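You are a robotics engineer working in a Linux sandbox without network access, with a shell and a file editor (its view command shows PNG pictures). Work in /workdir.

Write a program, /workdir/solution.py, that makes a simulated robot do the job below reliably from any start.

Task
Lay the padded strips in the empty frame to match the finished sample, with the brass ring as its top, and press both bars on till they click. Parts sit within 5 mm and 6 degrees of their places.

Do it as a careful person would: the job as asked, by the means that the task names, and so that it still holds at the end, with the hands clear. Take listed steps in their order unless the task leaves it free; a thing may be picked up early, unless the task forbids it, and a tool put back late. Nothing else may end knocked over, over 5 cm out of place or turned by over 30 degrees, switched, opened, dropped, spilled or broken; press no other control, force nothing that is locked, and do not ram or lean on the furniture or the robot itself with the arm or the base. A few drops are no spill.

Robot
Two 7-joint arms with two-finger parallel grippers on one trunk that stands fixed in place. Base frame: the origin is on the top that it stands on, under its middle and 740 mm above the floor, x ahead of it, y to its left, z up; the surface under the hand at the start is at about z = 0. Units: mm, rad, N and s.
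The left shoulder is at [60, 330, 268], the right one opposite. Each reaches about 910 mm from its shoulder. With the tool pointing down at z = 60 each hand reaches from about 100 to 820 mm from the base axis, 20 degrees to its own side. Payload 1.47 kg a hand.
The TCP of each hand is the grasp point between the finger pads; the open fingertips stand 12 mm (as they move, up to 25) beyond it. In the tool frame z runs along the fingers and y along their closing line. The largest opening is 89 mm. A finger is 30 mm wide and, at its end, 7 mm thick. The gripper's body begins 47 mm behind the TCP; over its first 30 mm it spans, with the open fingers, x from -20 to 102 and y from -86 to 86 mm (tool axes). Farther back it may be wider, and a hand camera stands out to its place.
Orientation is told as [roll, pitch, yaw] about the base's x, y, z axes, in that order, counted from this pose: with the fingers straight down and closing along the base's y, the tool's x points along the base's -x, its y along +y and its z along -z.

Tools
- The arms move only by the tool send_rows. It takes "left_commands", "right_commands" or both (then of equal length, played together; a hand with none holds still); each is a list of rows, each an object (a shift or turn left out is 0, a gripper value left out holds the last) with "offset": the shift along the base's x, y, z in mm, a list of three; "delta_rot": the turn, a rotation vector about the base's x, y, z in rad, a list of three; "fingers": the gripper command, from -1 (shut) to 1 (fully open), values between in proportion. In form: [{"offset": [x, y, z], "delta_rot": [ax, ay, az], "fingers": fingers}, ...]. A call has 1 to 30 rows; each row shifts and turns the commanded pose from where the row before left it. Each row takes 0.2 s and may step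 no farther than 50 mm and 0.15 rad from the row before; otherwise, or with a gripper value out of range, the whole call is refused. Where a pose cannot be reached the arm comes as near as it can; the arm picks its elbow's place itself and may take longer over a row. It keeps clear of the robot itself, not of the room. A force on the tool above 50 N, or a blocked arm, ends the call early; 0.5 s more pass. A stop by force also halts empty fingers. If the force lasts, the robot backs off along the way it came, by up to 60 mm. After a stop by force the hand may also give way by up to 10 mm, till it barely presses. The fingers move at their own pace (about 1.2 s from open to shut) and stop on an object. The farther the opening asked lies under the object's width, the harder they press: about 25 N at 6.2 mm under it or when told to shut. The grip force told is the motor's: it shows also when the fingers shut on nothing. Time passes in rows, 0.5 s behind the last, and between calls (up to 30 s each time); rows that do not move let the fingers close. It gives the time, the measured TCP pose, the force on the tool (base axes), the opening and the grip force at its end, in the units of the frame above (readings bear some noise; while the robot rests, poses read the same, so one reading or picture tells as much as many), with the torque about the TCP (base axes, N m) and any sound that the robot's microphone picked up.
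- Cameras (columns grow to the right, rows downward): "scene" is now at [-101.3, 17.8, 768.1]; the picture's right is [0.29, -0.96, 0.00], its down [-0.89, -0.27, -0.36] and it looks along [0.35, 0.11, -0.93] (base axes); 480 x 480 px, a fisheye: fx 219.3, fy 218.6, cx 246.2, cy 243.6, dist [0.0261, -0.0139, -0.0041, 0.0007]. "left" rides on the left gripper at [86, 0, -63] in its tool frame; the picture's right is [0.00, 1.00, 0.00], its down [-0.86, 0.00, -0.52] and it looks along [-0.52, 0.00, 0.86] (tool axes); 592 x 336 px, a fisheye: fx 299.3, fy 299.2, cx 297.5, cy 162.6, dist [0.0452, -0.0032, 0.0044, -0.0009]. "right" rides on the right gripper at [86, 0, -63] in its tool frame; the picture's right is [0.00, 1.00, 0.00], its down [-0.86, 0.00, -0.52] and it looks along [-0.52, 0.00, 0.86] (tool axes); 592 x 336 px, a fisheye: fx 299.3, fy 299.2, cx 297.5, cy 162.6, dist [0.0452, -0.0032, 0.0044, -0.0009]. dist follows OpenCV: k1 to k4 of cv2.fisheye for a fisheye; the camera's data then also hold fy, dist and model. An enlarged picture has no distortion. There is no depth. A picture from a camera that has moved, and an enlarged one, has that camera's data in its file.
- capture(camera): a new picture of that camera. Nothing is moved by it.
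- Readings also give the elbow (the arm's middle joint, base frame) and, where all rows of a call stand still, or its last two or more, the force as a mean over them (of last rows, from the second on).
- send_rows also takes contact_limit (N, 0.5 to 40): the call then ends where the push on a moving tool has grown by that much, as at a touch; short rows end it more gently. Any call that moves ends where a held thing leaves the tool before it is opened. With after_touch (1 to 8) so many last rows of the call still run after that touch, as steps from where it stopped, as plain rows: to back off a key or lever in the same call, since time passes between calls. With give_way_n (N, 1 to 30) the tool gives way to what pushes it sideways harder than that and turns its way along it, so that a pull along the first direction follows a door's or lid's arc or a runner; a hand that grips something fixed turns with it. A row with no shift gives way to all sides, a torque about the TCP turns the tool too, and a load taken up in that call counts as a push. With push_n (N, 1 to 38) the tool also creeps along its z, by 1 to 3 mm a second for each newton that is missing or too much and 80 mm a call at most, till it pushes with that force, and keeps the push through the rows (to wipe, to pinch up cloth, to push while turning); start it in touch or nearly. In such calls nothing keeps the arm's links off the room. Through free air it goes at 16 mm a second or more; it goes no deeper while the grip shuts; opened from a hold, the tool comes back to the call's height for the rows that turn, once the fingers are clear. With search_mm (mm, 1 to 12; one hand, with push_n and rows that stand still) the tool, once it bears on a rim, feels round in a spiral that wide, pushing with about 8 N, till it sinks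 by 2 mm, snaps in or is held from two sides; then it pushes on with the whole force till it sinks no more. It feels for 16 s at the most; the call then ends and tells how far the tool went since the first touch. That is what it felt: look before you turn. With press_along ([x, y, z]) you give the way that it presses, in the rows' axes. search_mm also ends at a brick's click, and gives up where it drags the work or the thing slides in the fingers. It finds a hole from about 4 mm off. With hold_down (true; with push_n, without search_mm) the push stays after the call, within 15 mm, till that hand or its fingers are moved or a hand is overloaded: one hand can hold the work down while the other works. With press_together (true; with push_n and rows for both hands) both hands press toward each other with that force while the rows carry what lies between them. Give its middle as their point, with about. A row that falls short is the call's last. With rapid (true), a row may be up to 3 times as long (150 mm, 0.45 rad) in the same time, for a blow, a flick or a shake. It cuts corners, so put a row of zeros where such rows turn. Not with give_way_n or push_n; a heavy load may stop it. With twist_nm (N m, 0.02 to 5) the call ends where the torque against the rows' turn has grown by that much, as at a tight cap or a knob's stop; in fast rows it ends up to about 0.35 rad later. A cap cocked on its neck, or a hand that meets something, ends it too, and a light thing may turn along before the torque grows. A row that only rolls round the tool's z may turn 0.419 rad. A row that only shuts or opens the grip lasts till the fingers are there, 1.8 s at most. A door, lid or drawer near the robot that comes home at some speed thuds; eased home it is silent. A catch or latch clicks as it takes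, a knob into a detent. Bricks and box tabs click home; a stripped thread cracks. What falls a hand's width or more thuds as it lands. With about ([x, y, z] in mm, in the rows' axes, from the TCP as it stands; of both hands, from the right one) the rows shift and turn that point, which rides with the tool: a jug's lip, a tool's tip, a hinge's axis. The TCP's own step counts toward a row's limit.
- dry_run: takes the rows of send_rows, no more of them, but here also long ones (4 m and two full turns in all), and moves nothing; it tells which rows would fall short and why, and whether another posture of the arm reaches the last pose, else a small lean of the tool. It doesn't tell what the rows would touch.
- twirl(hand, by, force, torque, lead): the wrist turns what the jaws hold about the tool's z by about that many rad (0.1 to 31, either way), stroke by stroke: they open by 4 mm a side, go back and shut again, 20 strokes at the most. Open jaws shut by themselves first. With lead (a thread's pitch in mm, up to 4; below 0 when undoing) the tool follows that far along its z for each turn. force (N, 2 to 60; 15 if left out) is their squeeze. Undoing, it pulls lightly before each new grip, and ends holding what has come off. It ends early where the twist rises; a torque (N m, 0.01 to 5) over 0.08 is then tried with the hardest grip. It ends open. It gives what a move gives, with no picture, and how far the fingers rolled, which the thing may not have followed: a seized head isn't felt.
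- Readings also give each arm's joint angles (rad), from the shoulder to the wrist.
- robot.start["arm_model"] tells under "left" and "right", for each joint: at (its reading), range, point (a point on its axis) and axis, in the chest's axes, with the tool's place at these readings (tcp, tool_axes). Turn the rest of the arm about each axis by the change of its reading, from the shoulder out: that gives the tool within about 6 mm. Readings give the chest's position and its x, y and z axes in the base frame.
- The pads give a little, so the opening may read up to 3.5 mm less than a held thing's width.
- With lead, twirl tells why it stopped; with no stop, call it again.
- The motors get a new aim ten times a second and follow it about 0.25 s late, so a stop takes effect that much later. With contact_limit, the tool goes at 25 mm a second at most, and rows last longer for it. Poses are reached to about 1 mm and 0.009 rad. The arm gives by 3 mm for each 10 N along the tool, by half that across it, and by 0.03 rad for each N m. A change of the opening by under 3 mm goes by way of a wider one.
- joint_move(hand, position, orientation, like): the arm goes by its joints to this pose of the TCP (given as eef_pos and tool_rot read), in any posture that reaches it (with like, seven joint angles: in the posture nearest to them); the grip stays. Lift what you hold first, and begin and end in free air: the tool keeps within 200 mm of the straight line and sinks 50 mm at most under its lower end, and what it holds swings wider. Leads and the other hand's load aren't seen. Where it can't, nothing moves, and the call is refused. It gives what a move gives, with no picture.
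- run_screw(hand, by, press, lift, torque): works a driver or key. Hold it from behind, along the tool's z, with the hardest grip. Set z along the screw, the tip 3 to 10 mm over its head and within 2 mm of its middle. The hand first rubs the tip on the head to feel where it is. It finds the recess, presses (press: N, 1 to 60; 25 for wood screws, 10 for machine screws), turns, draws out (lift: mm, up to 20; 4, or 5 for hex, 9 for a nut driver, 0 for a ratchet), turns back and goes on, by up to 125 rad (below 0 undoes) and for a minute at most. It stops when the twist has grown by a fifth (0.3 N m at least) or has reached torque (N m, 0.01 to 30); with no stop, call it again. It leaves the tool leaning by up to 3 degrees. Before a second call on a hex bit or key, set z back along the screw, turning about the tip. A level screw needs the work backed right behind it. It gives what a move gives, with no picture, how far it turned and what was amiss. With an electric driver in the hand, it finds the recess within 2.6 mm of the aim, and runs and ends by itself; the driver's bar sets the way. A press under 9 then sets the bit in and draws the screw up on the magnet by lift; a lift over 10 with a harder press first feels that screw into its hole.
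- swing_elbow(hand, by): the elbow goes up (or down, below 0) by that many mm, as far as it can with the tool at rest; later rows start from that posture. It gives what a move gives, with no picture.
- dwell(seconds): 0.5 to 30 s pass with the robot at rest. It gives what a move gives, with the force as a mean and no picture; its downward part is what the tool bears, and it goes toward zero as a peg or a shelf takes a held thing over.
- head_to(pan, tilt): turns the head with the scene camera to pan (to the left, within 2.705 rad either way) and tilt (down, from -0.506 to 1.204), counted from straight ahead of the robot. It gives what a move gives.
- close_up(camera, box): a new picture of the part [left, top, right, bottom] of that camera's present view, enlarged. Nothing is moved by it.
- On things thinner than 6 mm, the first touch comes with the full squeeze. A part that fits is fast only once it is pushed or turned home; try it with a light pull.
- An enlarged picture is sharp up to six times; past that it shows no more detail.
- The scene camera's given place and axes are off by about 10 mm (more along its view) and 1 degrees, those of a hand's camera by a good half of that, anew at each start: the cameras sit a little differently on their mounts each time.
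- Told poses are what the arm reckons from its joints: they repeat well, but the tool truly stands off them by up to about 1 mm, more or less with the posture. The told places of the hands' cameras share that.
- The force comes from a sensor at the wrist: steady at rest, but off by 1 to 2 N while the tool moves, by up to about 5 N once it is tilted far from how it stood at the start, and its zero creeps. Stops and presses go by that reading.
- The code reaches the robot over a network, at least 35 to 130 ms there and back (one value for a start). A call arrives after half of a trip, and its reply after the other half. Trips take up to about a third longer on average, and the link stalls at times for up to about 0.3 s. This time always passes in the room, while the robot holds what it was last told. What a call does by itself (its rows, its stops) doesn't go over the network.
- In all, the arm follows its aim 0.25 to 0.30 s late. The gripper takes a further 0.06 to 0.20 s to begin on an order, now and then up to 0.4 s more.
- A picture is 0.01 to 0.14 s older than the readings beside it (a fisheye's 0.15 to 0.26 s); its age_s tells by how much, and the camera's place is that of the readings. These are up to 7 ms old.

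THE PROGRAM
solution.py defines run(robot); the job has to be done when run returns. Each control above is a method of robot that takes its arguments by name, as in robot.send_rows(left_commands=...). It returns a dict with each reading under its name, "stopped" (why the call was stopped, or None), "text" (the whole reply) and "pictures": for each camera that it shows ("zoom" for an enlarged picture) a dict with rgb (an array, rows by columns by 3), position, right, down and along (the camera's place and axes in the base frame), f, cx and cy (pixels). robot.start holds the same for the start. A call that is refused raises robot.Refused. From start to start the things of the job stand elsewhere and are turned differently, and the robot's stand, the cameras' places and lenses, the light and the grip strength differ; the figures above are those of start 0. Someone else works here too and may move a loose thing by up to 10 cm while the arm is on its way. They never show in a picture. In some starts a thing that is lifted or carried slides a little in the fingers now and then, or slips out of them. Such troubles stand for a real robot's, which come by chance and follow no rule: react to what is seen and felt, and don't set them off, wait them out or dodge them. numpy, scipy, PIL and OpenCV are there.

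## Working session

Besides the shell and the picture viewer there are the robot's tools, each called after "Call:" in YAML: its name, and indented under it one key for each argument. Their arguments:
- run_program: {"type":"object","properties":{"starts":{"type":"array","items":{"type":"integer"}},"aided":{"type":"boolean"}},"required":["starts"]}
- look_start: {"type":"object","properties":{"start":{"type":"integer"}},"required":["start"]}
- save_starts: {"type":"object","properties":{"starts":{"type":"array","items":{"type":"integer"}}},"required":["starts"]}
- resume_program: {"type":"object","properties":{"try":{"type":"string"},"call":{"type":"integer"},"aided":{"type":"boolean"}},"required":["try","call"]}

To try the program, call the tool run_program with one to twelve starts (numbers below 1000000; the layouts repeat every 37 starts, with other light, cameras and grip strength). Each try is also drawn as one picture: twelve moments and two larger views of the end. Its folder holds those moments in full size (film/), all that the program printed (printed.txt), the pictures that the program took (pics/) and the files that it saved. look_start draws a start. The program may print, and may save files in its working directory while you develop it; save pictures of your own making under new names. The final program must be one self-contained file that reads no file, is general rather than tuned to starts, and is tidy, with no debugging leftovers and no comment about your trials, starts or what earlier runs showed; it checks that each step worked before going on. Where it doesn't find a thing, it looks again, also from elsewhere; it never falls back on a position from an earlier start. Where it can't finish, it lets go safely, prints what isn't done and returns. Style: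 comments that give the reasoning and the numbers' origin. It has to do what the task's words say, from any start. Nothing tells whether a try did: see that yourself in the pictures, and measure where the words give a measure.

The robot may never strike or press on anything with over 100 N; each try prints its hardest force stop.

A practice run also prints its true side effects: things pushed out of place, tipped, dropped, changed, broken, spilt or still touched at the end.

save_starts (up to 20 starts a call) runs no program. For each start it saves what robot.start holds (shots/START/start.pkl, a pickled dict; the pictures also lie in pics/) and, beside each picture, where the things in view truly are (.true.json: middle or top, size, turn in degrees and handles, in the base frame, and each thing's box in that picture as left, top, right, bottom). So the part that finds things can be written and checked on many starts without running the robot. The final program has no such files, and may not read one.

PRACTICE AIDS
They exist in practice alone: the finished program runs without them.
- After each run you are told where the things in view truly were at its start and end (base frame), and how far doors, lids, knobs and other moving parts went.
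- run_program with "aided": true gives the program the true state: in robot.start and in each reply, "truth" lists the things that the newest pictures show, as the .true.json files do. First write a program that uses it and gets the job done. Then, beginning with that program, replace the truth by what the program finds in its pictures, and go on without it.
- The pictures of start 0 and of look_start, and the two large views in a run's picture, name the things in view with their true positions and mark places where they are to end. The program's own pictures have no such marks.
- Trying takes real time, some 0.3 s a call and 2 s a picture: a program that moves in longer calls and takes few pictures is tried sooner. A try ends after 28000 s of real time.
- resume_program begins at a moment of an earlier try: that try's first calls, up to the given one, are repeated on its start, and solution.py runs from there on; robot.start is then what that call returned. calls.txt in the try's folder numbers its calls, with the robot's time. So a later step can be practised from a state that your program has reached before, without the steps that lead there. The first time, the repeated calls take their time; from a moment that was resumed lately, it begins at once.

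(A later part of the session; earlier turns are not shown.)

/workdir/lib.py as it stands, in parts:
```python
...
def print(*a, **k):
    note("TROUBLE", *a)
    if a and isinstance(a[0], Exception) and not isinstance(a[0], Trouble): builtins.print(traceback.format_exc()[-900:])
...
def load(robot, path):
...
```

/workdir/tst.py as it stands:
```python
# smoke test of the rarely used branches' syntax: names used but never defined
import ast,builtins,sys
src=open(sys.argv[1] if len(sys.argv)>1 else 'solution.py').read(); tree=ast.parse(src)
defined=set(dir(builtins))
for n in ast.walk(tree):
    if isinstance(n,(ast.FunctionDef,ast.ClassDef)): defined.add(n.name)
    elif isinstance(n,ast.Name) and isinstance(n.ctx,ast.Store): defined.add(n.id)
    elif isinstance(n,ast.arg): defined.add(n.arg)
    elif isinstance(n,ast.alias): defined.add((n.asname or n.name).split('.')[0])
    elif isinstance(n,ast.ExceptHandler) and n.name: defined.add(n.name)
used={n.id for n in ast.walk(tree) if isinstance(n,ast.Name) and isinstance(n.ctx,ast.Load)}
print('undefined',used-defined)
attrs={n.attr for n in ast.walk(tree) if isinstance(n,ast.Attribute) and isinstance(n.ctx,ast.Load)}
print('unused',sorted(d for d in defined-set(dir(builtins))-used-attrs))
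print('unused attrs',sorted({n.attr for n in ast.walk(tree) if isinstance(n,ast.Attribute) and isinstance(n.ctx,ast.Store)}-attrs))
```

View /workdir/v/a.png

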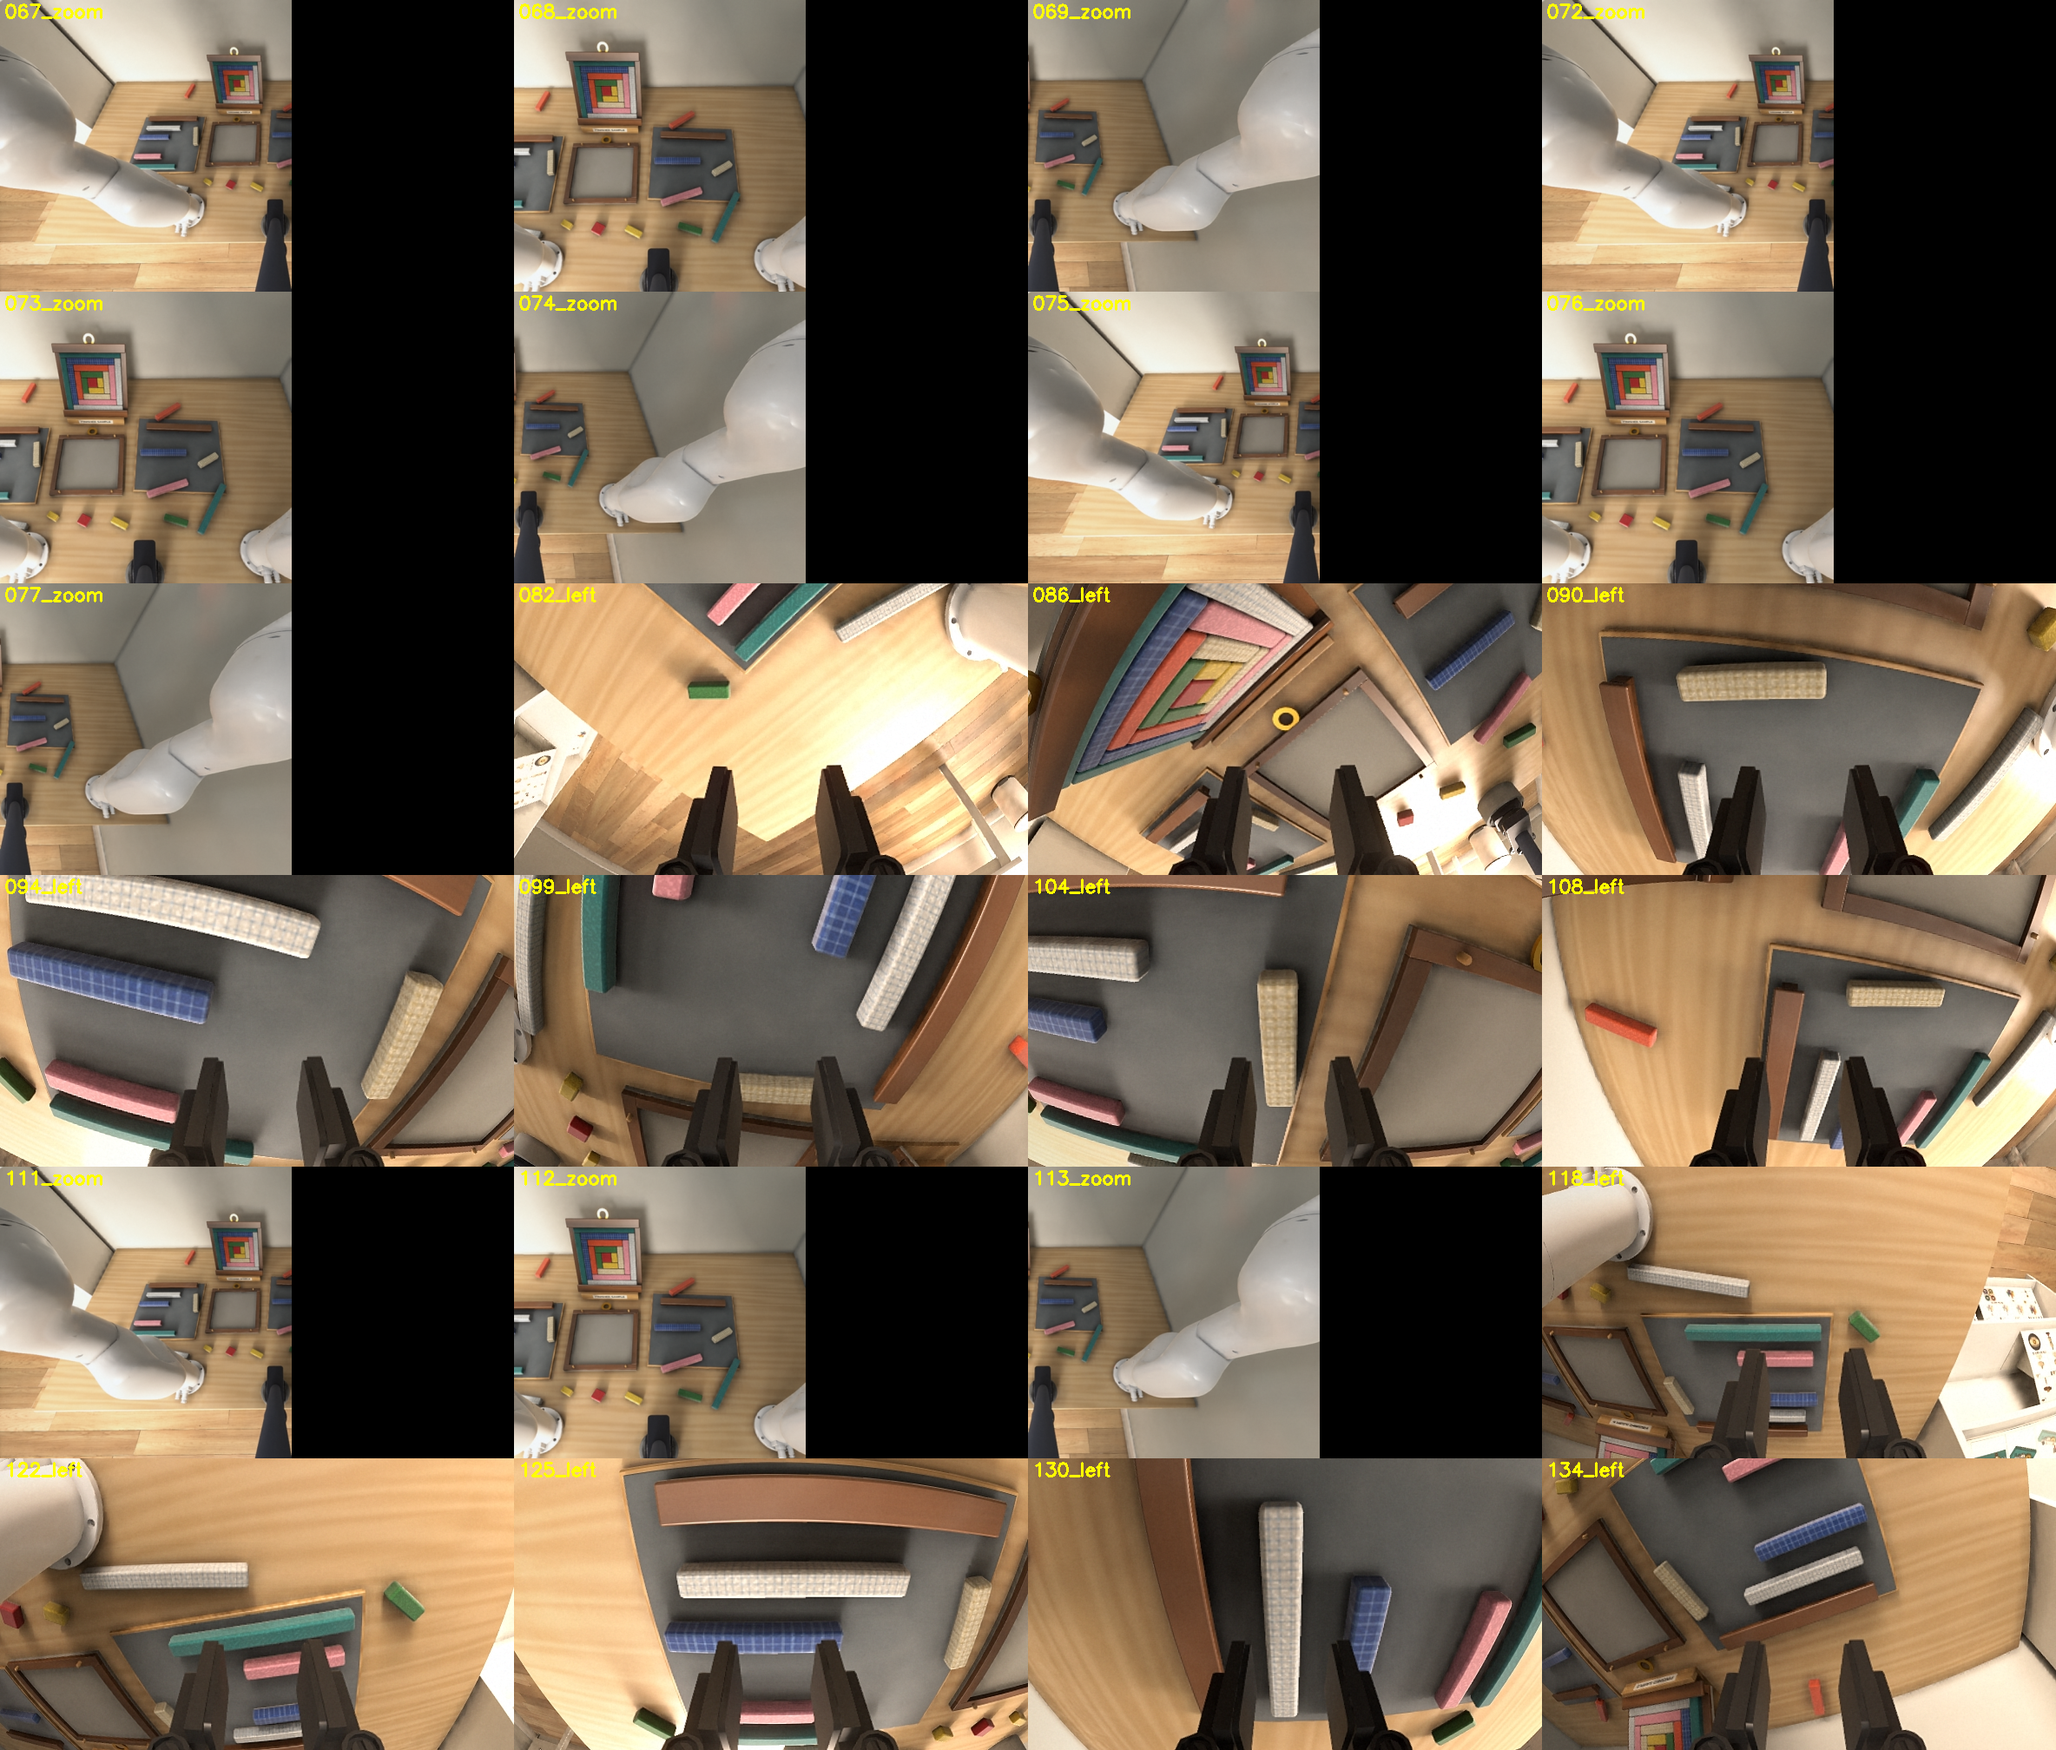

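```bash
cd /workdir && cmp solution.py /tmp/final_046.py && cmp solution.py runs/046_start231/solution.py && echo identical; python3 tst.py solution.py; awk 'length>100' solution.py | wc -l; wc -l solution.py; grep -n -i -E "open\(|pickle|truth|imwrite|\.save|debug|start [0-9]|trial|earlier run" solution.py | head -20
```

```text
identical
undefined set()
unused ['_', '__call__', '__init__', '__matmul__', '__str__', 'run']
unused attrs []
0
2582 solution.py
```

```bash
cd /workdir && for d in runs/046_start*; do echo "== $d"; cat $d/printed.txt | tail -15; done
```

```text
== runs/046_start231
All strips are laid and both bars are on.
== runs/046_start232
the cream piece of 92 mm isn't where it seemed to be
what was taken for the cream piece of 92 mm is the cream piece of 72 mm
All strips are laid and both bars are on.
== runs/046_start233
the fingers shut to 18.0 mm on the yellow piece of 52 mm
the fingers shut to 0.0 mm on the blue piece of 132 mm
All strips are laid and both bars are on.
== runs/046_start234
the views of the pink piece of 112 mm don't agree
All strips are laid and both bars are on.
== runs/046_start235
the white piece of 172 mm met something 26.8 mm too high
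the teal piece of 192 mm doesn't lie flat in its place: its top is off by 3.8 mm
the fingers shut to 18.7 mm on the teal piece of 192 mm
the teal piece of 192 mm doesn't lie flat in its place: its top is off by 3.7 mm
All strips are laid and both bars are on.
== runs/046_start236
All strips are laid and both bars are on.
== runs/046_start237
the views of the white piece of 172 mm don't agree
what was taken for the white piece of 172 mm is 122 mm long
what was taken for the white piece of 172 mm is the white piece of 152 mm
what was taken for the white piece of 172 mm is the white piece of 152 mm
the white piece of 172 mm isn't where it seemed to be
the white piece of 172 mm is nowhere to be seen
the white piece of 172 mm is nowhere to be seen
the white piece of 172 mm is nowhere to be seen
what was taken for the white piece of 172 mm is 111 mm long
All strips are laid and both bars are on.
== runs/046_start238
the fingers shut to 18.0 mm on the green piece of 72 mm
the orange piece of 92 mm slipped out of the fingers
the right arm was stopped: stopped (right hand): the held thing left the tool; the commanded pose is now the measured one
All strips are laid and both bars are on.
== runs/046_start239
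the fingers shut to 18.1 mm on the cream piece of 92 mm
the fingers shut to 0.0 mm on the yellow piece of 32 mm
the teal piece of 192 mm doesn't lie flat in its place: its top is off by 3.7 mm
the fingers shut to 18.8 mm on the teal piece of 192 mm
the fingers didn't get down beside the teal piece of 192 mm
All strips are laid and both bars are on.
== runs/046_start240
the right arm fell short: None
the right arm fell short: None
All strips are laid and both bars are on.
== runs/046_start241
a bar slipped out of the fingers
the right arm fell short: stopped in row 5 (right hand): the held thing left the tool; the commanded pose is now the measured one
All strips are laid and both bars are on.
== runs/046_start242
what was taken for the cream piece of 92 mm is the cream piece of 72 mm
the right arm fell short: stopped in row 7 (right hand): the held thing left the tool; the commanded pose is now the measured one
the views of the cream piece of 72 mm don't agree
the views of the cream piece of 72 mm don't agree
the views of the cream piece of 72 mm don't agree
All strips are laid and both bars are on.
```

```bash
cd /workdir && ls runs/046_start241 runs/046_start241/film; ls runs/046_start241/pics | wc -l; head -c 3000 runs/046_start241/calls.txt; echo; wc -l runs/046_start241/calls.txt; ls runs/046_start241/pics | grep scene | grep png
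```

```text
runs/046_start241:
calls.txt
film
film.png
pics
printed.txt
solution.py

runs/046_start241/film:
00_0s.png
01_33s.png
02_83s.png
03_124s.png
04_174s.png
05_244s.png
06_383s.png
07_531s.png
08_656s.png
09_770s.png
10_949s.png
11_1060s.png
230
1 3.5 s joint_move
2 7.5 s joint_move
3 8.7 s head_to
4 9.7 s dwell
5 9.8 s capture
6 9.9 s close_up
7 11.0 s joint_move
8 11.1 s close_up
9 11.1 s close_up
10 11.2 s close_up
11 13.2 s joint_move
12 16.4 s joint_move
13 17.9 s joint_move
14 19.0 s dwell
15 19.0 s capture
16 20.2 s joint_move
17 22.3 s joint_move
18 23.4 s dwell
19 23.4 s capture
20 24.5 s joint_move
21 26.6 s joint_move
22 27.7 s dwell
23 27.7 s capture
24 28.8 s joint_move
25 30.9 s joint_move
26 31.9 s dwell
27 32.0 s capture
28 33.0 s joint_move
29 35.4 s joint_move
30 36.4 s dwell
31 36.4 s capture
32 37.7 s joint_move
33 38.8 s joint_move
34 40.3 s send_rows
35 41.0 s send_rows
36 43.4 s send_rows
37 44.8 s send_rows
38 46.5 s joint_move
39 48.7 s joint_move
40 51.2 s joint_move
41 53.4 s joint_move
42 54.5 s dwell
43 54.5 s capture
44 56.7 s joint_move
45 57.7 s dwell
46 57.8 s capture
47 60.0 s joint_move
48 61.0 s dwell
49 61.0 s capture
50 63.2 s joint_move
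51 64.2 s dwell
52 64.3 s capture
53 66.6 s joint_move
54 67.6 s dwell
55 67.6 s capture
56 69.2 s joint_move
57 70.5 s send_rows
58 71.3 s send_rows
59 73.7 s send_rows
60 74.9 s send_rows
61 77.4 s joint_move
62 79.7 s joint_move
63 79.8 s close_up
64 79.8 s close_up
65 79.9 s close_up
66 83.3 s joint_move
67 84.7 s joint_move
68 85.8 s dwell
69 85.8 s capture
70 88.0 s joint_move
71 90.7 s joint_move
72 90.7 s close_up
73 90.8 s close_up
74 90.9 s close_up
75 91.9 s close_up
76 92.0 s close_up
77 92.0 s close_up
78 97.7 s joint_move
79 100.1 s joint_move
80 101.2 s dwell
81 101.2 s capture
82 104.1 s joint_move
83 105.4 s send_rows
84 106.4 s dwell
85 106.4 s capture
86 108.0 s send_rows
87 110.9 s send_rows
88 111.8 s send_rows
89 113.2 s send_rows
90 114.7 s send_rows
91 116.7 s joint_move
92 117.8 s dwell
93 117.8 s capture
94 119.2 s send_rows
95 120.2 s dwell
96 120.3 s capture
97 122.5 s send_rows
98 124.5 s send_rows
99 125.6 s send_rows
100 126.4 s send_rows
101 127.2 s send_rows
102 127.9 s send_rows
103 129.1 s send_rows
104 130.1 s send_rows
105 131.4 s send_rows
106 134.0 s send_rows
107 135.2 s send_rows
108 137.6 s joint_move
109 138.7 s dwell
110 138.7 s capture
111 141.6 s joint_move
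112 142.8 s send_rows
113 143.9 s dwell
114 143.9 s capture
115 145.4 s send_rows
116 148.3 s send_rows
117 149.5 s send_rows
118 151.1 s send_rows
119 153.2 s joint_move
120 155.2 s joint_move
121 156.2 s dwell
122 156.2 s capture
123 157.7 s send_rows
124 158.7 s dwell
125 158.7 s capture
126 161.1 s send_rows
127 163.1 s send_rows
128 164.2 s send_rows
129 165.0 s send_rows
130 165.8 s send_rows
131 166.9 s send_rows
132 168.7 s send_rows
133 170.1 s send_rows
134 172.5 s send_rows
135 173.7 s send_rows
136 178.6 s joint_move
137 179.6 s dwell
138 179.7 s capture
139 181.9 s joint_move
140 183.9 s joint_move
141 186.9 s joint_move
142 189.1 s joint_move
143 190.9 s send_rows
144 191.9 s dwell
145 191.9 s capture
146 193.6 s send_rows
147 196.5 s send_rows
148 197.9 s send_rows
149 199.5 s send_rows
150 203.6 s joint
753 runs/046_start241/calls.txt
000_scene.png
006_scene.png
```

```bash
cd /workdir && sed -n 1,80p solution.py; cat sheet.py; cat c.sh
```

```text
"""Lays a log-cabin patchwork of padded strips in a frame and presses its two bars on.

Units are mm, rad, N and s; places are in the robot's base frame unless a name says otherwise.

The frame has about a millimetre of play, while the arm stops up to a millimetre off its aim.
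So no strip is aimed straight into its slot: each is held by its top edge, lowered a little
off its place, slid against what already lies there, and only then let go.
"""
import copy
import itertools
from dataclasses import dataclass, replace

import cv2
import numpy as np
from scipy.ndimage import gaussian_filter
from scipy.optimize import linear_sum_assignment, minimize
from scipy.sparse.csgraph import dijkstra
from scipy.spatial.transform import Rotation
from scipy.stats import theilslopes

X, Y, Z = np.eye(3)
HANDS = ("left", "right")

# The tool's axes with the fingers straight down and no turn, as the task defines them.
DOWN = np.diag([-1.0, 1.0, -1.0])


class Trouble(Exception):
    """A step didn't work; the caller looks again and tries another way."""


class Refusal(Trouble):
    """A move wasn't begun: the robot refused the call, or there is no free way."""


# A picture that shows next to nothing can also leave a fit without anything to go by.
FAILURES = (Trouble, ValueError, IndexError, cv2.error)


# ---------------------------------------------------------------------------- geometry

def turn(axis, angle):
    """The rotation matrix about a unit axis."""
    return cv2.Rodrigues(np.asarray(axis, float) * angle)[0]


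def rotvec(R):
    return Rotation.from_matrix(R).as_rotvec()


def unit(v):
    return v / np.linalg.norm(v, axis=-1, keepdims=True)


def axes_of(along, up):
    """The axes whose x and z are these."""
    return np.array([along, np.cross(up, along), up]).T


def wrap(angle):
    return (angle + np.pi) % (2 * np.pi) - np.pi


class Pose:
    """A place p and axes R (as columns)."""

    def __init__(self, p=(0, 0, 0), R=None):
        self.p = np.array(p, float)
        self.R = np.eye(3) if R is None else np.array(R, float)

    @staticmethod
    def flat(x, y, z, yaw):
        return Pose((x, y, z), turn(Z, yaw))

    def __matmul__(self, other):
        return Pose(self(other.p), self.R @ other.R)

    def __call__(self, points):
        return np.asarray(points, float) @ self.R.T + self.p

import sys,glob,os,cv2,numpy as np
run=sys.argv[1]; a,b=int(sys.argv[2]),int(sys.argv[3]); cols=int(sys.argv[4]) if len(sys.argv)>4 else 3
ims=[]
for f in sorted(glob.glob(f'runs/{run}/pics/*.png'),key=lambda f:int(os.path.basename(f).split('_')[0])):
    n=int(os.path.basename(f).split('_')[0])
    if a<=n<=b:
        im=cv2.imread(f)
        if im.shape[:2]!=(336,592):
            s=min(336/im.shape[0],592/im.shape[1]); im=cv2.resize(im,None,fx=s,fy=s,interpolation=cv2.INTER_AREA)
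            im=np.pad(im,((0,336-im.shape[0]),(0,592-im.shape[1]),(0,0)))
        cv2.putText(im,os.path.basename(f)[:-4],(5,20),0,0.7,(0,255,255),2); ims.append(im)
ims+=[ims[0]*0]*(-len(ims)%cols)
cv2.imwrite('v/a.png',np.vstack([np.hstack(ims[i:i+cols]) for i in range(0,len(ims),cols)]))
print(len(ims))
#!/bin/sh
grep -v "^$" runs/$1/printed.txt | grep -v "peek" | awk -v a=$2 -v b=$3 '{n=substr($2,2)+0; if (n>=a && n<=b) print}' | sed 's/ piece of / /; s/the //g' | cut -c1-${4:-190}
```

```bash
cd /workdir && python3 - <<'E'
import cv2,glob,numpy as np
fs=sorted(glob.glob('runs/046_start241/film/*.png'))
ims=[cv2.imread(f) for f in fs]
print([i.shape for i in ims])
out=[]
for f,i in zip(fs,ims):
    i=cv2.resize(i,(500,int(500*i.shape[0]/i.shape[1])),interpolation=cv2.INTER_AREA)
    cv2.putText(i,f.split('/')[-1],(5,20),0,0.6,(0,255,255),2); out.append(i)
cv2.imwrite('v/a.png',np.vstack([np.hstack(out[k:k+4]) for k in range(0,12,4)]))
E
```

```text
[(400, 640, 3), (400, 640, 3), (400, 640, 3), (400, 640, 3), (400, 640, 3), (400, 640, 3), (400, 640, 3), (400, 640, 3), (400, 640, 3), (400, 640, 3), (400, 640, 3), (400, 640, 3)]
```

View /workdir/v/a.png

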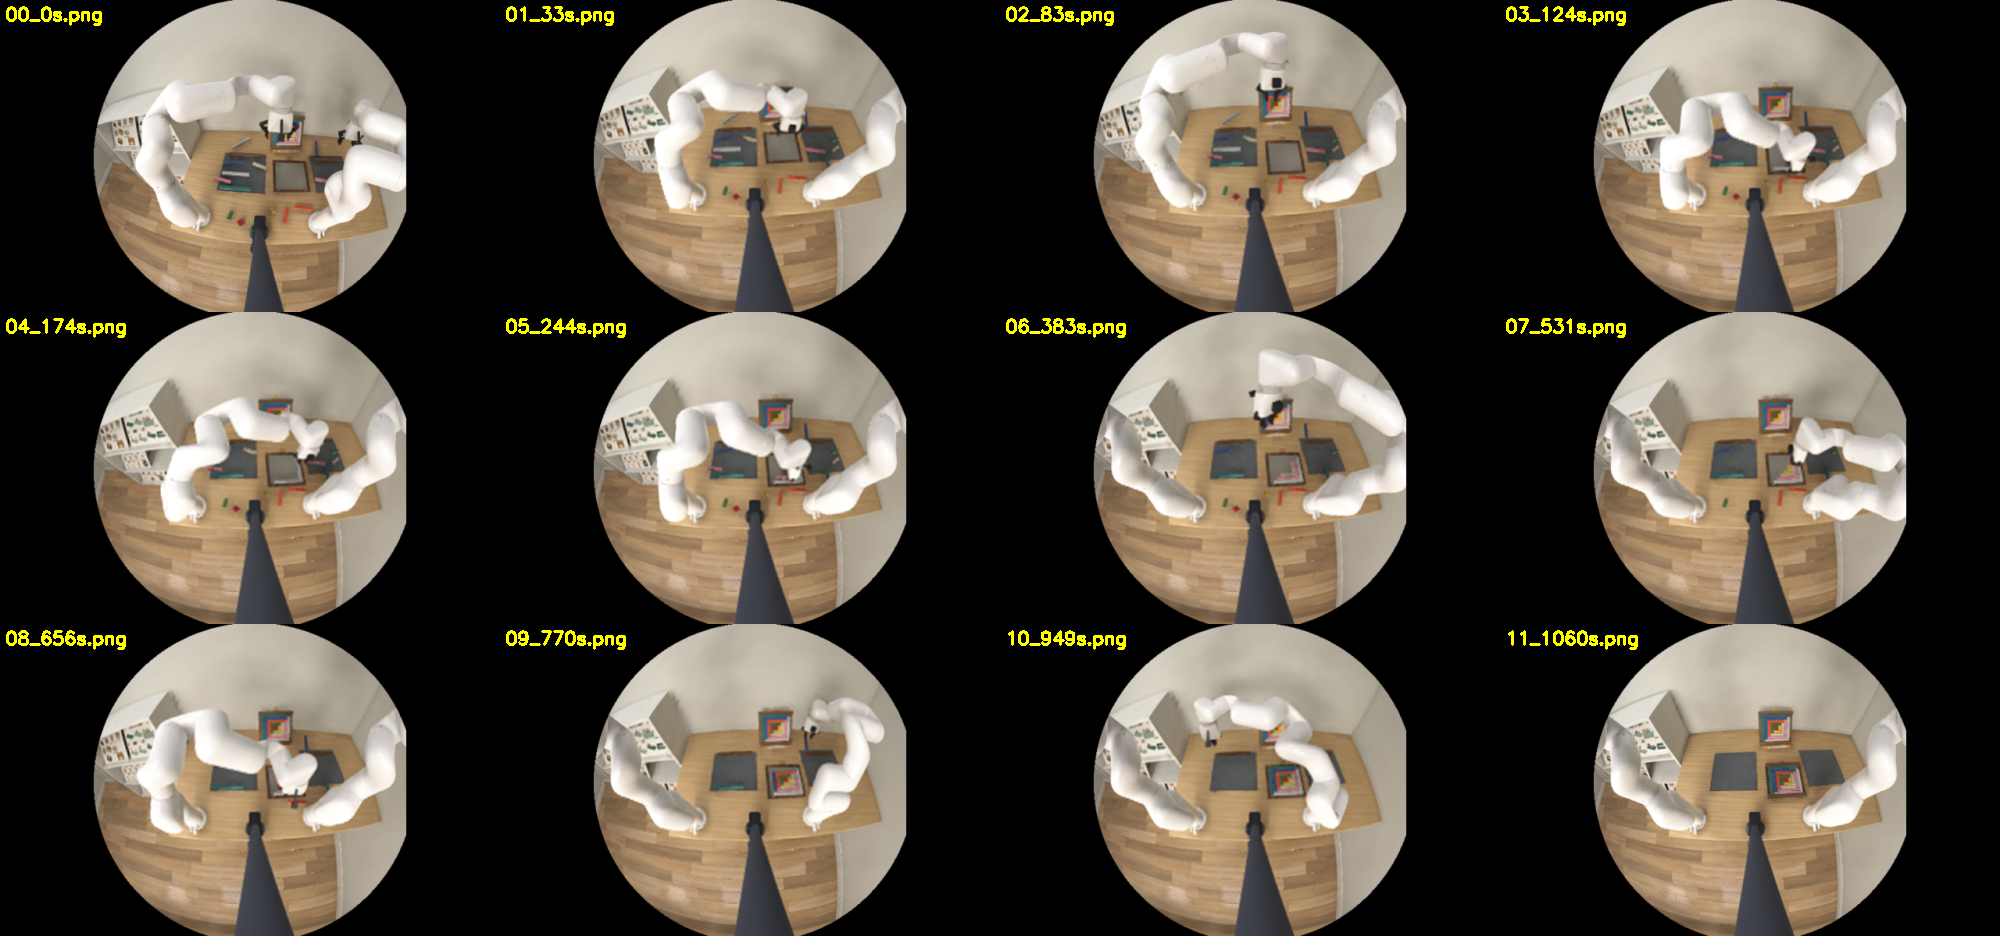

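```bash
cd /workdir && python3 sheet.py 046_start241 15 70 3; python3 - <<'E'
import json,glob,os
for f in sorted(glob.glob('/workdir/runs/046_start241/pics/*.json')):
    n=int(os.path.basename(f).split('_')[0])
    if 15<=n<=70:
        d=json.load(open(f)); print(os.path.basename(f),[round(v) for v in d['position']])
E
grep -n "def survey" -A75 solution.py | head -170
```

```text
12
017_left.json [280, -125, 277]
022_left.json [287, -236, 213]
027_left.json [387, -288, 278]
031_left.json [437, -188, 213]
036_left.json [377, -74, 277]
051_right.json [292, -273, 278]
055_right.json [327, -261, 212]
058_right.json [388, -165, 278]
062_right.json [292, -107, 212]
065_right.json [174, -156, 278]
1520:    def survey(self):
1521-        """Charts the table from the scene camera, with both arms out of the way."""
1522-        for arm in self.arms:
1523-            arm.park()
1524-        views = [self.scene(box) for box in ((50, 135, 260, 345), (146, 120, 346, 320),
1525-                                             (232, 135, 442, 345))]
1526-        body = np.vstack([POLE] + [arm.body() for arm in self.arms])
1527-        for view in views:
1528-            view.block_balls(body[:, :3], body[:, 3] + 8)
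1529-            self.block_sample(view)
1530-        self.chart = Chart(views, (-40, -1020), (820, 1020))
1531-        self.table = self.chart.find_table()
1532-        table, (_, right, _), (far, left, _) = self.table
1533-        foot = Pose.flat(*self.sample.p[:2], 0, np.arctan2(*self.sample.R[1::-1, 0]))
1534-        # Walls border the table behind and at the right, a cabinet its far part at the left.
1535-        # The easel is the leaning sample with all behind it, and the ledge that it stands on.
1536-        self.furniture[:] = [(table, (far, -3e3, -1e3), (3e3, 3e3, 3e3)),
1537-                             (table, (-3e3, -3e3, -1e3), (3e3, right, 3e3)),
1538-                             (table, (250, left, -1e3), (3e3, 3e3, 3e3)),
1539-                             (self.sample, (-118, -125, -200), (118, 145, 8)),
1540-                             (foot, (-105, -75, 0), (105, 150, 35))]
1541-
1542-    def calibrate(self, arm):
1543-        """Finds the hand camera's true place, and with it the frame's; then feels for the felt."""
1544-        for _ in range(3):
1545-            bearing = np.arctan2(*(self.frame.p - arm.shoulder)[1::-1])
1546-            views, outward = [], turn(Z, bearing) @ X
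1547-            for psi, z in ((0.5, 215), (1.7, 150), (2.9, 215), (4.1, 150), (5.5, 215)):
1548-                # The camera's axis leans 0.55 rad back toward the tool.
1549-                aimed = Pose(X * (CAMERA[0] - 0.42 * (z + 50)), DOWN)
1550-                poses = [Pose.flat(*(self.frame.p - back * outward)[:2], z, bearing + psi + more)
1551-                         @ aimed for back in (0, 50, 100) for more in (0, 0.25, -0.25)]
1552-                good = np.flatnonzero(arm.feasible(poses, arm.opening)[1] > 10)
1553-                if len(good):
1554-                    arm.travel(poses[good[0]])
1555-                    views.append(arm.look())
1556-                    if len(views) == 1:
1557-                        self.spot_frame(views[0])
1558-            found = len(views) >= 3 and fit_mount(views, self.frame)
1559-            if found:
1560-                arm.mount, self.frame = found
1561-                break
1562-            self.survey()
1563-            self.spot_frame(self.chart)
1564-        else:
1565-            raise Trouble(f"the {arm.hand} hand's views of the frame don't agree")
1566-        R = turn(Z, -0.3) @ straight_down(arm.pose)
1567-        poses = [Pose(self.frame.p + (FLOOR + fingertip(0)) * Z + off * outward, R)
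1568-                 for off in (0, -60, 60)]
1569-        good = np.flatnonzero(arm.feasible(poses, 0)[1] > 5)
1570-        if len(good):
1571-            touch = poses[good[0]]
1572-            arm.travel(lifted(touch, 70))
1573-            arm.move(lifted(touch, 10), opening=0)
1574-            arm.grip(0)
1575-            if not arm.feel(lifted(touch, -4), 2.5, step=1.5):
1576-                arm.tip_error = np.clip(arm.pose.p[2] - touch.p[2], -2.5, 2.5)
1577-            arm.move(lifted(touch, 90), opening=34)
1578-
1579-    def calibrate_scene(self):
1580-        """The frame, measured by a hand, shows how far off the scene camera's told place is."""
1581-        for _ in range(3):
1582-            before = self.chart.find_frame()
1583-            self.survey()
1584-            after = self.chart.find_frame()
1585-            # The hand's look lies between the two; if they agree, nobody has moved the frame.
1586-            if before and after and np.linalg.norm(before[0].p - after[0].p) < 6:
1587-                off = self.frame.p - after[0].p
1588-                # 10 mm and a degree at the camera make about 20 mm on the table.
1589-                if np.linalg.norm(off) < 80:
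1590-                    self.scene_mount[:3] += off @ self.chart.views[0].told.R
1591-                    self.sample = self.sample.shifted(off)
1592-                    return
1593-            self.look_at_frame()
1594-
1595-    def spot_frame(self, source):
```

View /workdir/v/a.png

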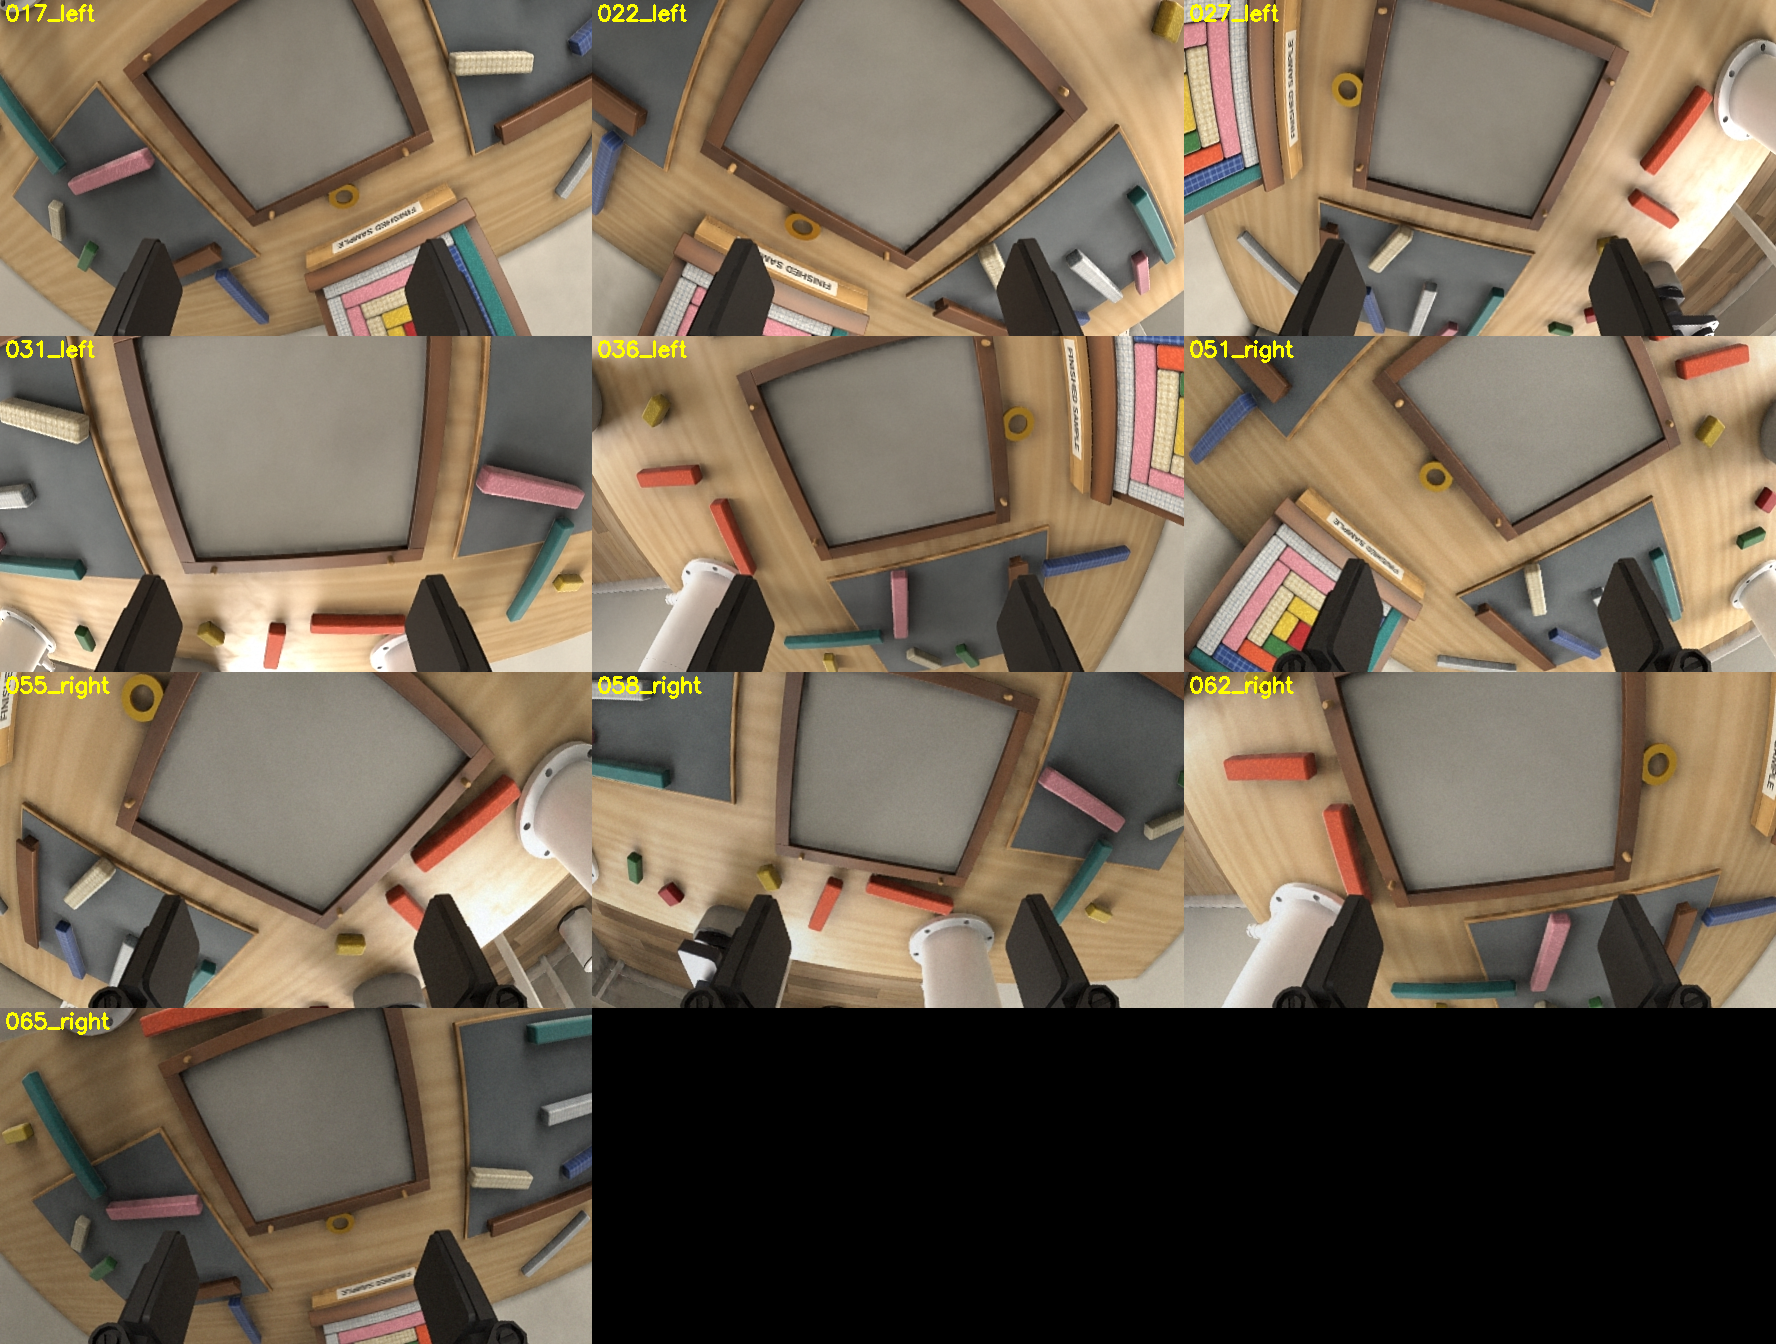

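```bash
cd /workdir && ./c.sh 045_start226 595 690 230 | head -120
```

```text
 859 #598    way <245.4 552.1 17.0|0.000 0.000 1.570> belief=1.00 odds=1.00 o=0.85
 859 #598    way <245.0 552.5 18.0|1.570 -0.001 1.569> belief=0.50 odds=1.00 o=0.58
 859 #598    way <245.2 552.5 18.0|-1.571 -0.000 1.570> belief=0.50 odds=0.10 o=0.74
 859 #598 fit teal 192 mm <245.4 552.1 17.0|0.000 0.000 1.570> q=0.95 L=193.24 o=0.85 e=[1 1] truth=None
 866 #602 grip left <245.5 580.3 45.8|0.007 -0.002 -1.572> want=[245.4 580.1 45.8] width=19.60 direct=True skew=False
 870 #606 in hand <-28.1 -0.0 28.9|0.000 0.000 3.142> <-39.7 0.0 28.8|-0.000 -0.004 -3.138> sure=0.69
 873 #609 in hand <-28.1 -0.0 28.9|0.000 0.000 3.142> <-28.1 0.4 29.2|0.000 0.002 -3.141> sure=0.92
 873 #609 frame <344.0 238.4 0.0|0.000 0.000 -1.607>
 873 #609 lay <430.5 263.4 44.3|-0.000 0.002 -1.606> rise=6.07 tight=True aside=3.50
 878 #612 level <430.5 267.2 55.1|0.000 0.000 -1.606> want=[430.3 266.9 54.8] force=[0 -0.2 0.6]
 882 #616 end <430.6 259.9 56.6|-0.003 0.083 -1.607> want=[430.4 260 56.5] force=[-0.1 -0.1 0.5] turn=[0.003 -0.003 0.001]
 887 #620 press 3.00 high=3.70 force=[0.1 0.1 1]
 888 #621 press 12.00 high=3.70 force=[-0.4 0.1 1.7]
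 890 #622 TROUBLE teal 192 mm doesn't lie flat in its place: its top is off by 3.7 mm
 890 #622 look left z=115.00 slant=0.50 side=0.00 across=0.50
 894 #625 locate teal 192 mm ('<426.8 238.7 15.0|0.000 0.000 -1.590>', '195.92', '0.94', np.int64(1)) ('<425.6 235.7 13.0|0.000 0.000 1.551>', '192.00', '0.94', np.int64(-1)) ('<437.2 238.2 33.0|0.000 0.000 1.549>', '173.49', '0.9
 899 #629    way <430.0 236.9 19.5|0.016 0.023 -1.608> belief=1.00 odds=1.00 o=0.87
 899 #629    way <430.3 238.3 23.2|1.403 0.049 -1.615> belief=0.50 odds=0.10 o=0.71
 899 #629    way <430.2 237.0 21.3|-1.457 0.034 -1.615> belief=0.50 odds=1.00 o=0.51
 899 #629 fit teal 192 mm <430.0 236.9 19.5|0.016 0.023 -1.608> q=0.95 L=190.29 o=0.87 e=[1 1] truth=None
 905 #633 grip left <430.7 264.0 49.7|0.012 0.021 -1.607> want=[430.6 264.3 49] width=19.60 direct=True skew=False
 909 #637 in hand <-27.7 -0.0 29.6|-0.000 0.000 0.000> <-38.3 0.3 29.9|0.000 0.005 0.000> sure=0.68
 912 #640 in hand <-27.7 -0.0 29.6|-0.000 0.000 0.000> <-28.1 0.2 30.1|-0.000 -0.004 -0.001> sure=0.86
 912 #640 frame <344.1 238.6 0.0|0.000 0.000 -1.606>
 912 #640 lay <430.8 263.5 45.2|-0.000 0.004 -1.608> rise=5.19 tight=True aside=9
 917 #643 level <430.9 272.7 55.5|0.000 0.000 -1.606> want=[430.7 272.5 55.7] force=[-0.1 -0.1 0.5]
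 921 #648 end <430.7 260.1 57.1|0.001 0.084 -1.607> want=[430.7 260.1 57.4] force=[-0.4 0.3 1.7] turn=[0.004 0.001 -0]
 928 #652 press 3.00 high=-0.20 force=[-0.3 -0.1 1.5]
 929 #653 saved 16 real=1338.31
 929 #653 look left z=115.00 slant=0.50 side=0.00 across=0.50
 934 #657 locate a bar ('<582.3 426.5 13.0|0.000 0.000 0.027>', '225.00', '0.84', np.int64(1)) ('<582.1 426.4 13.0|0.000 0.000 -3.113>', '225.00', '0.93', np.int64(1))
 939 #661    way <585.5 427.4 14.5|0.024 -0.035 -3.139> belief=1.00 odds=1.00 o=0.90
 939 #661    way <585.5 426.5 17.5|0.702 -0.038 3.141> belief=0.50 odds=1.00 o=0.52
 939 #661    way <579.2 429.7 23.0|-0.641 -0.042 -3.141> belief=0.50 odds=1.00 o=0.73
 939 #661 fit a bar <585.5 427.4 14.5|0.024 -0.035 -3.139> q=0.93 L=225.00 o=0.90 e=[1 1] truth=None
 946 #665 grip left <534.0 428.3 41.4|-0.031 -0.265 0.012> want=[534.5 427.9 41.3] width=25.90 direct=False skew=False
 948 #666 set down [350 510 3.9] <387.1 547.1 34.2|0.000 -0.300 -2.356> way=0
 960 #671 down <387.4 547.2 42.3|0.002 -0.307 -2.352> want=[387.1 547.1 34.2] force=[0.3 -0.1 1.4]
 963 #673 look left z=115.00 slant=0.50 side=0.00 across=0.50
 967 #676 locate a bar ('<347.9 515.3 9.0|0.000 0.000 0.792>', '225.00', '0.93', np.int64(1)) ('<348.2 512.5 13.0|0.000 0.000 0.791>', '225.00', '0.94', np.int64(1))
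 972 #680    way <350.7 509.8 17.0|0.000 -0.000 0.789> belief=1.00 odds=1.00 o=0.90
 972 #680    way <349.4 509.0 16.0|0.772 -0.013 0.789> belief=0.50 odds=1.00 o=0.55
 972 #680    way <355.5 511.5 25.6|-0.662 -0.003 0.789> belief=0.50 odds=1.00 o=0.72
 972 #680 fit a bar <350.7 509.8 17.0|0.000 -0.000 0.789> q=0.94 L=225.00 o=0.90 e=[1 1] truth=None
 979 #685 grip left <381.9 541.9 42.8|0.007 0.003 -2.349> want=[382 541.4 43.2] width=25.90 direct=True skew=False
 984 #689 in hand <-44.9 0.0 25.7|0.000 0.000 3.142> <-44.9 0.1 25.8|0.000 -0.001 -3.140> sure=0.93
 984 #689 frame <343.6 237.6 0.0|0.000 0.000 -1.606>
```

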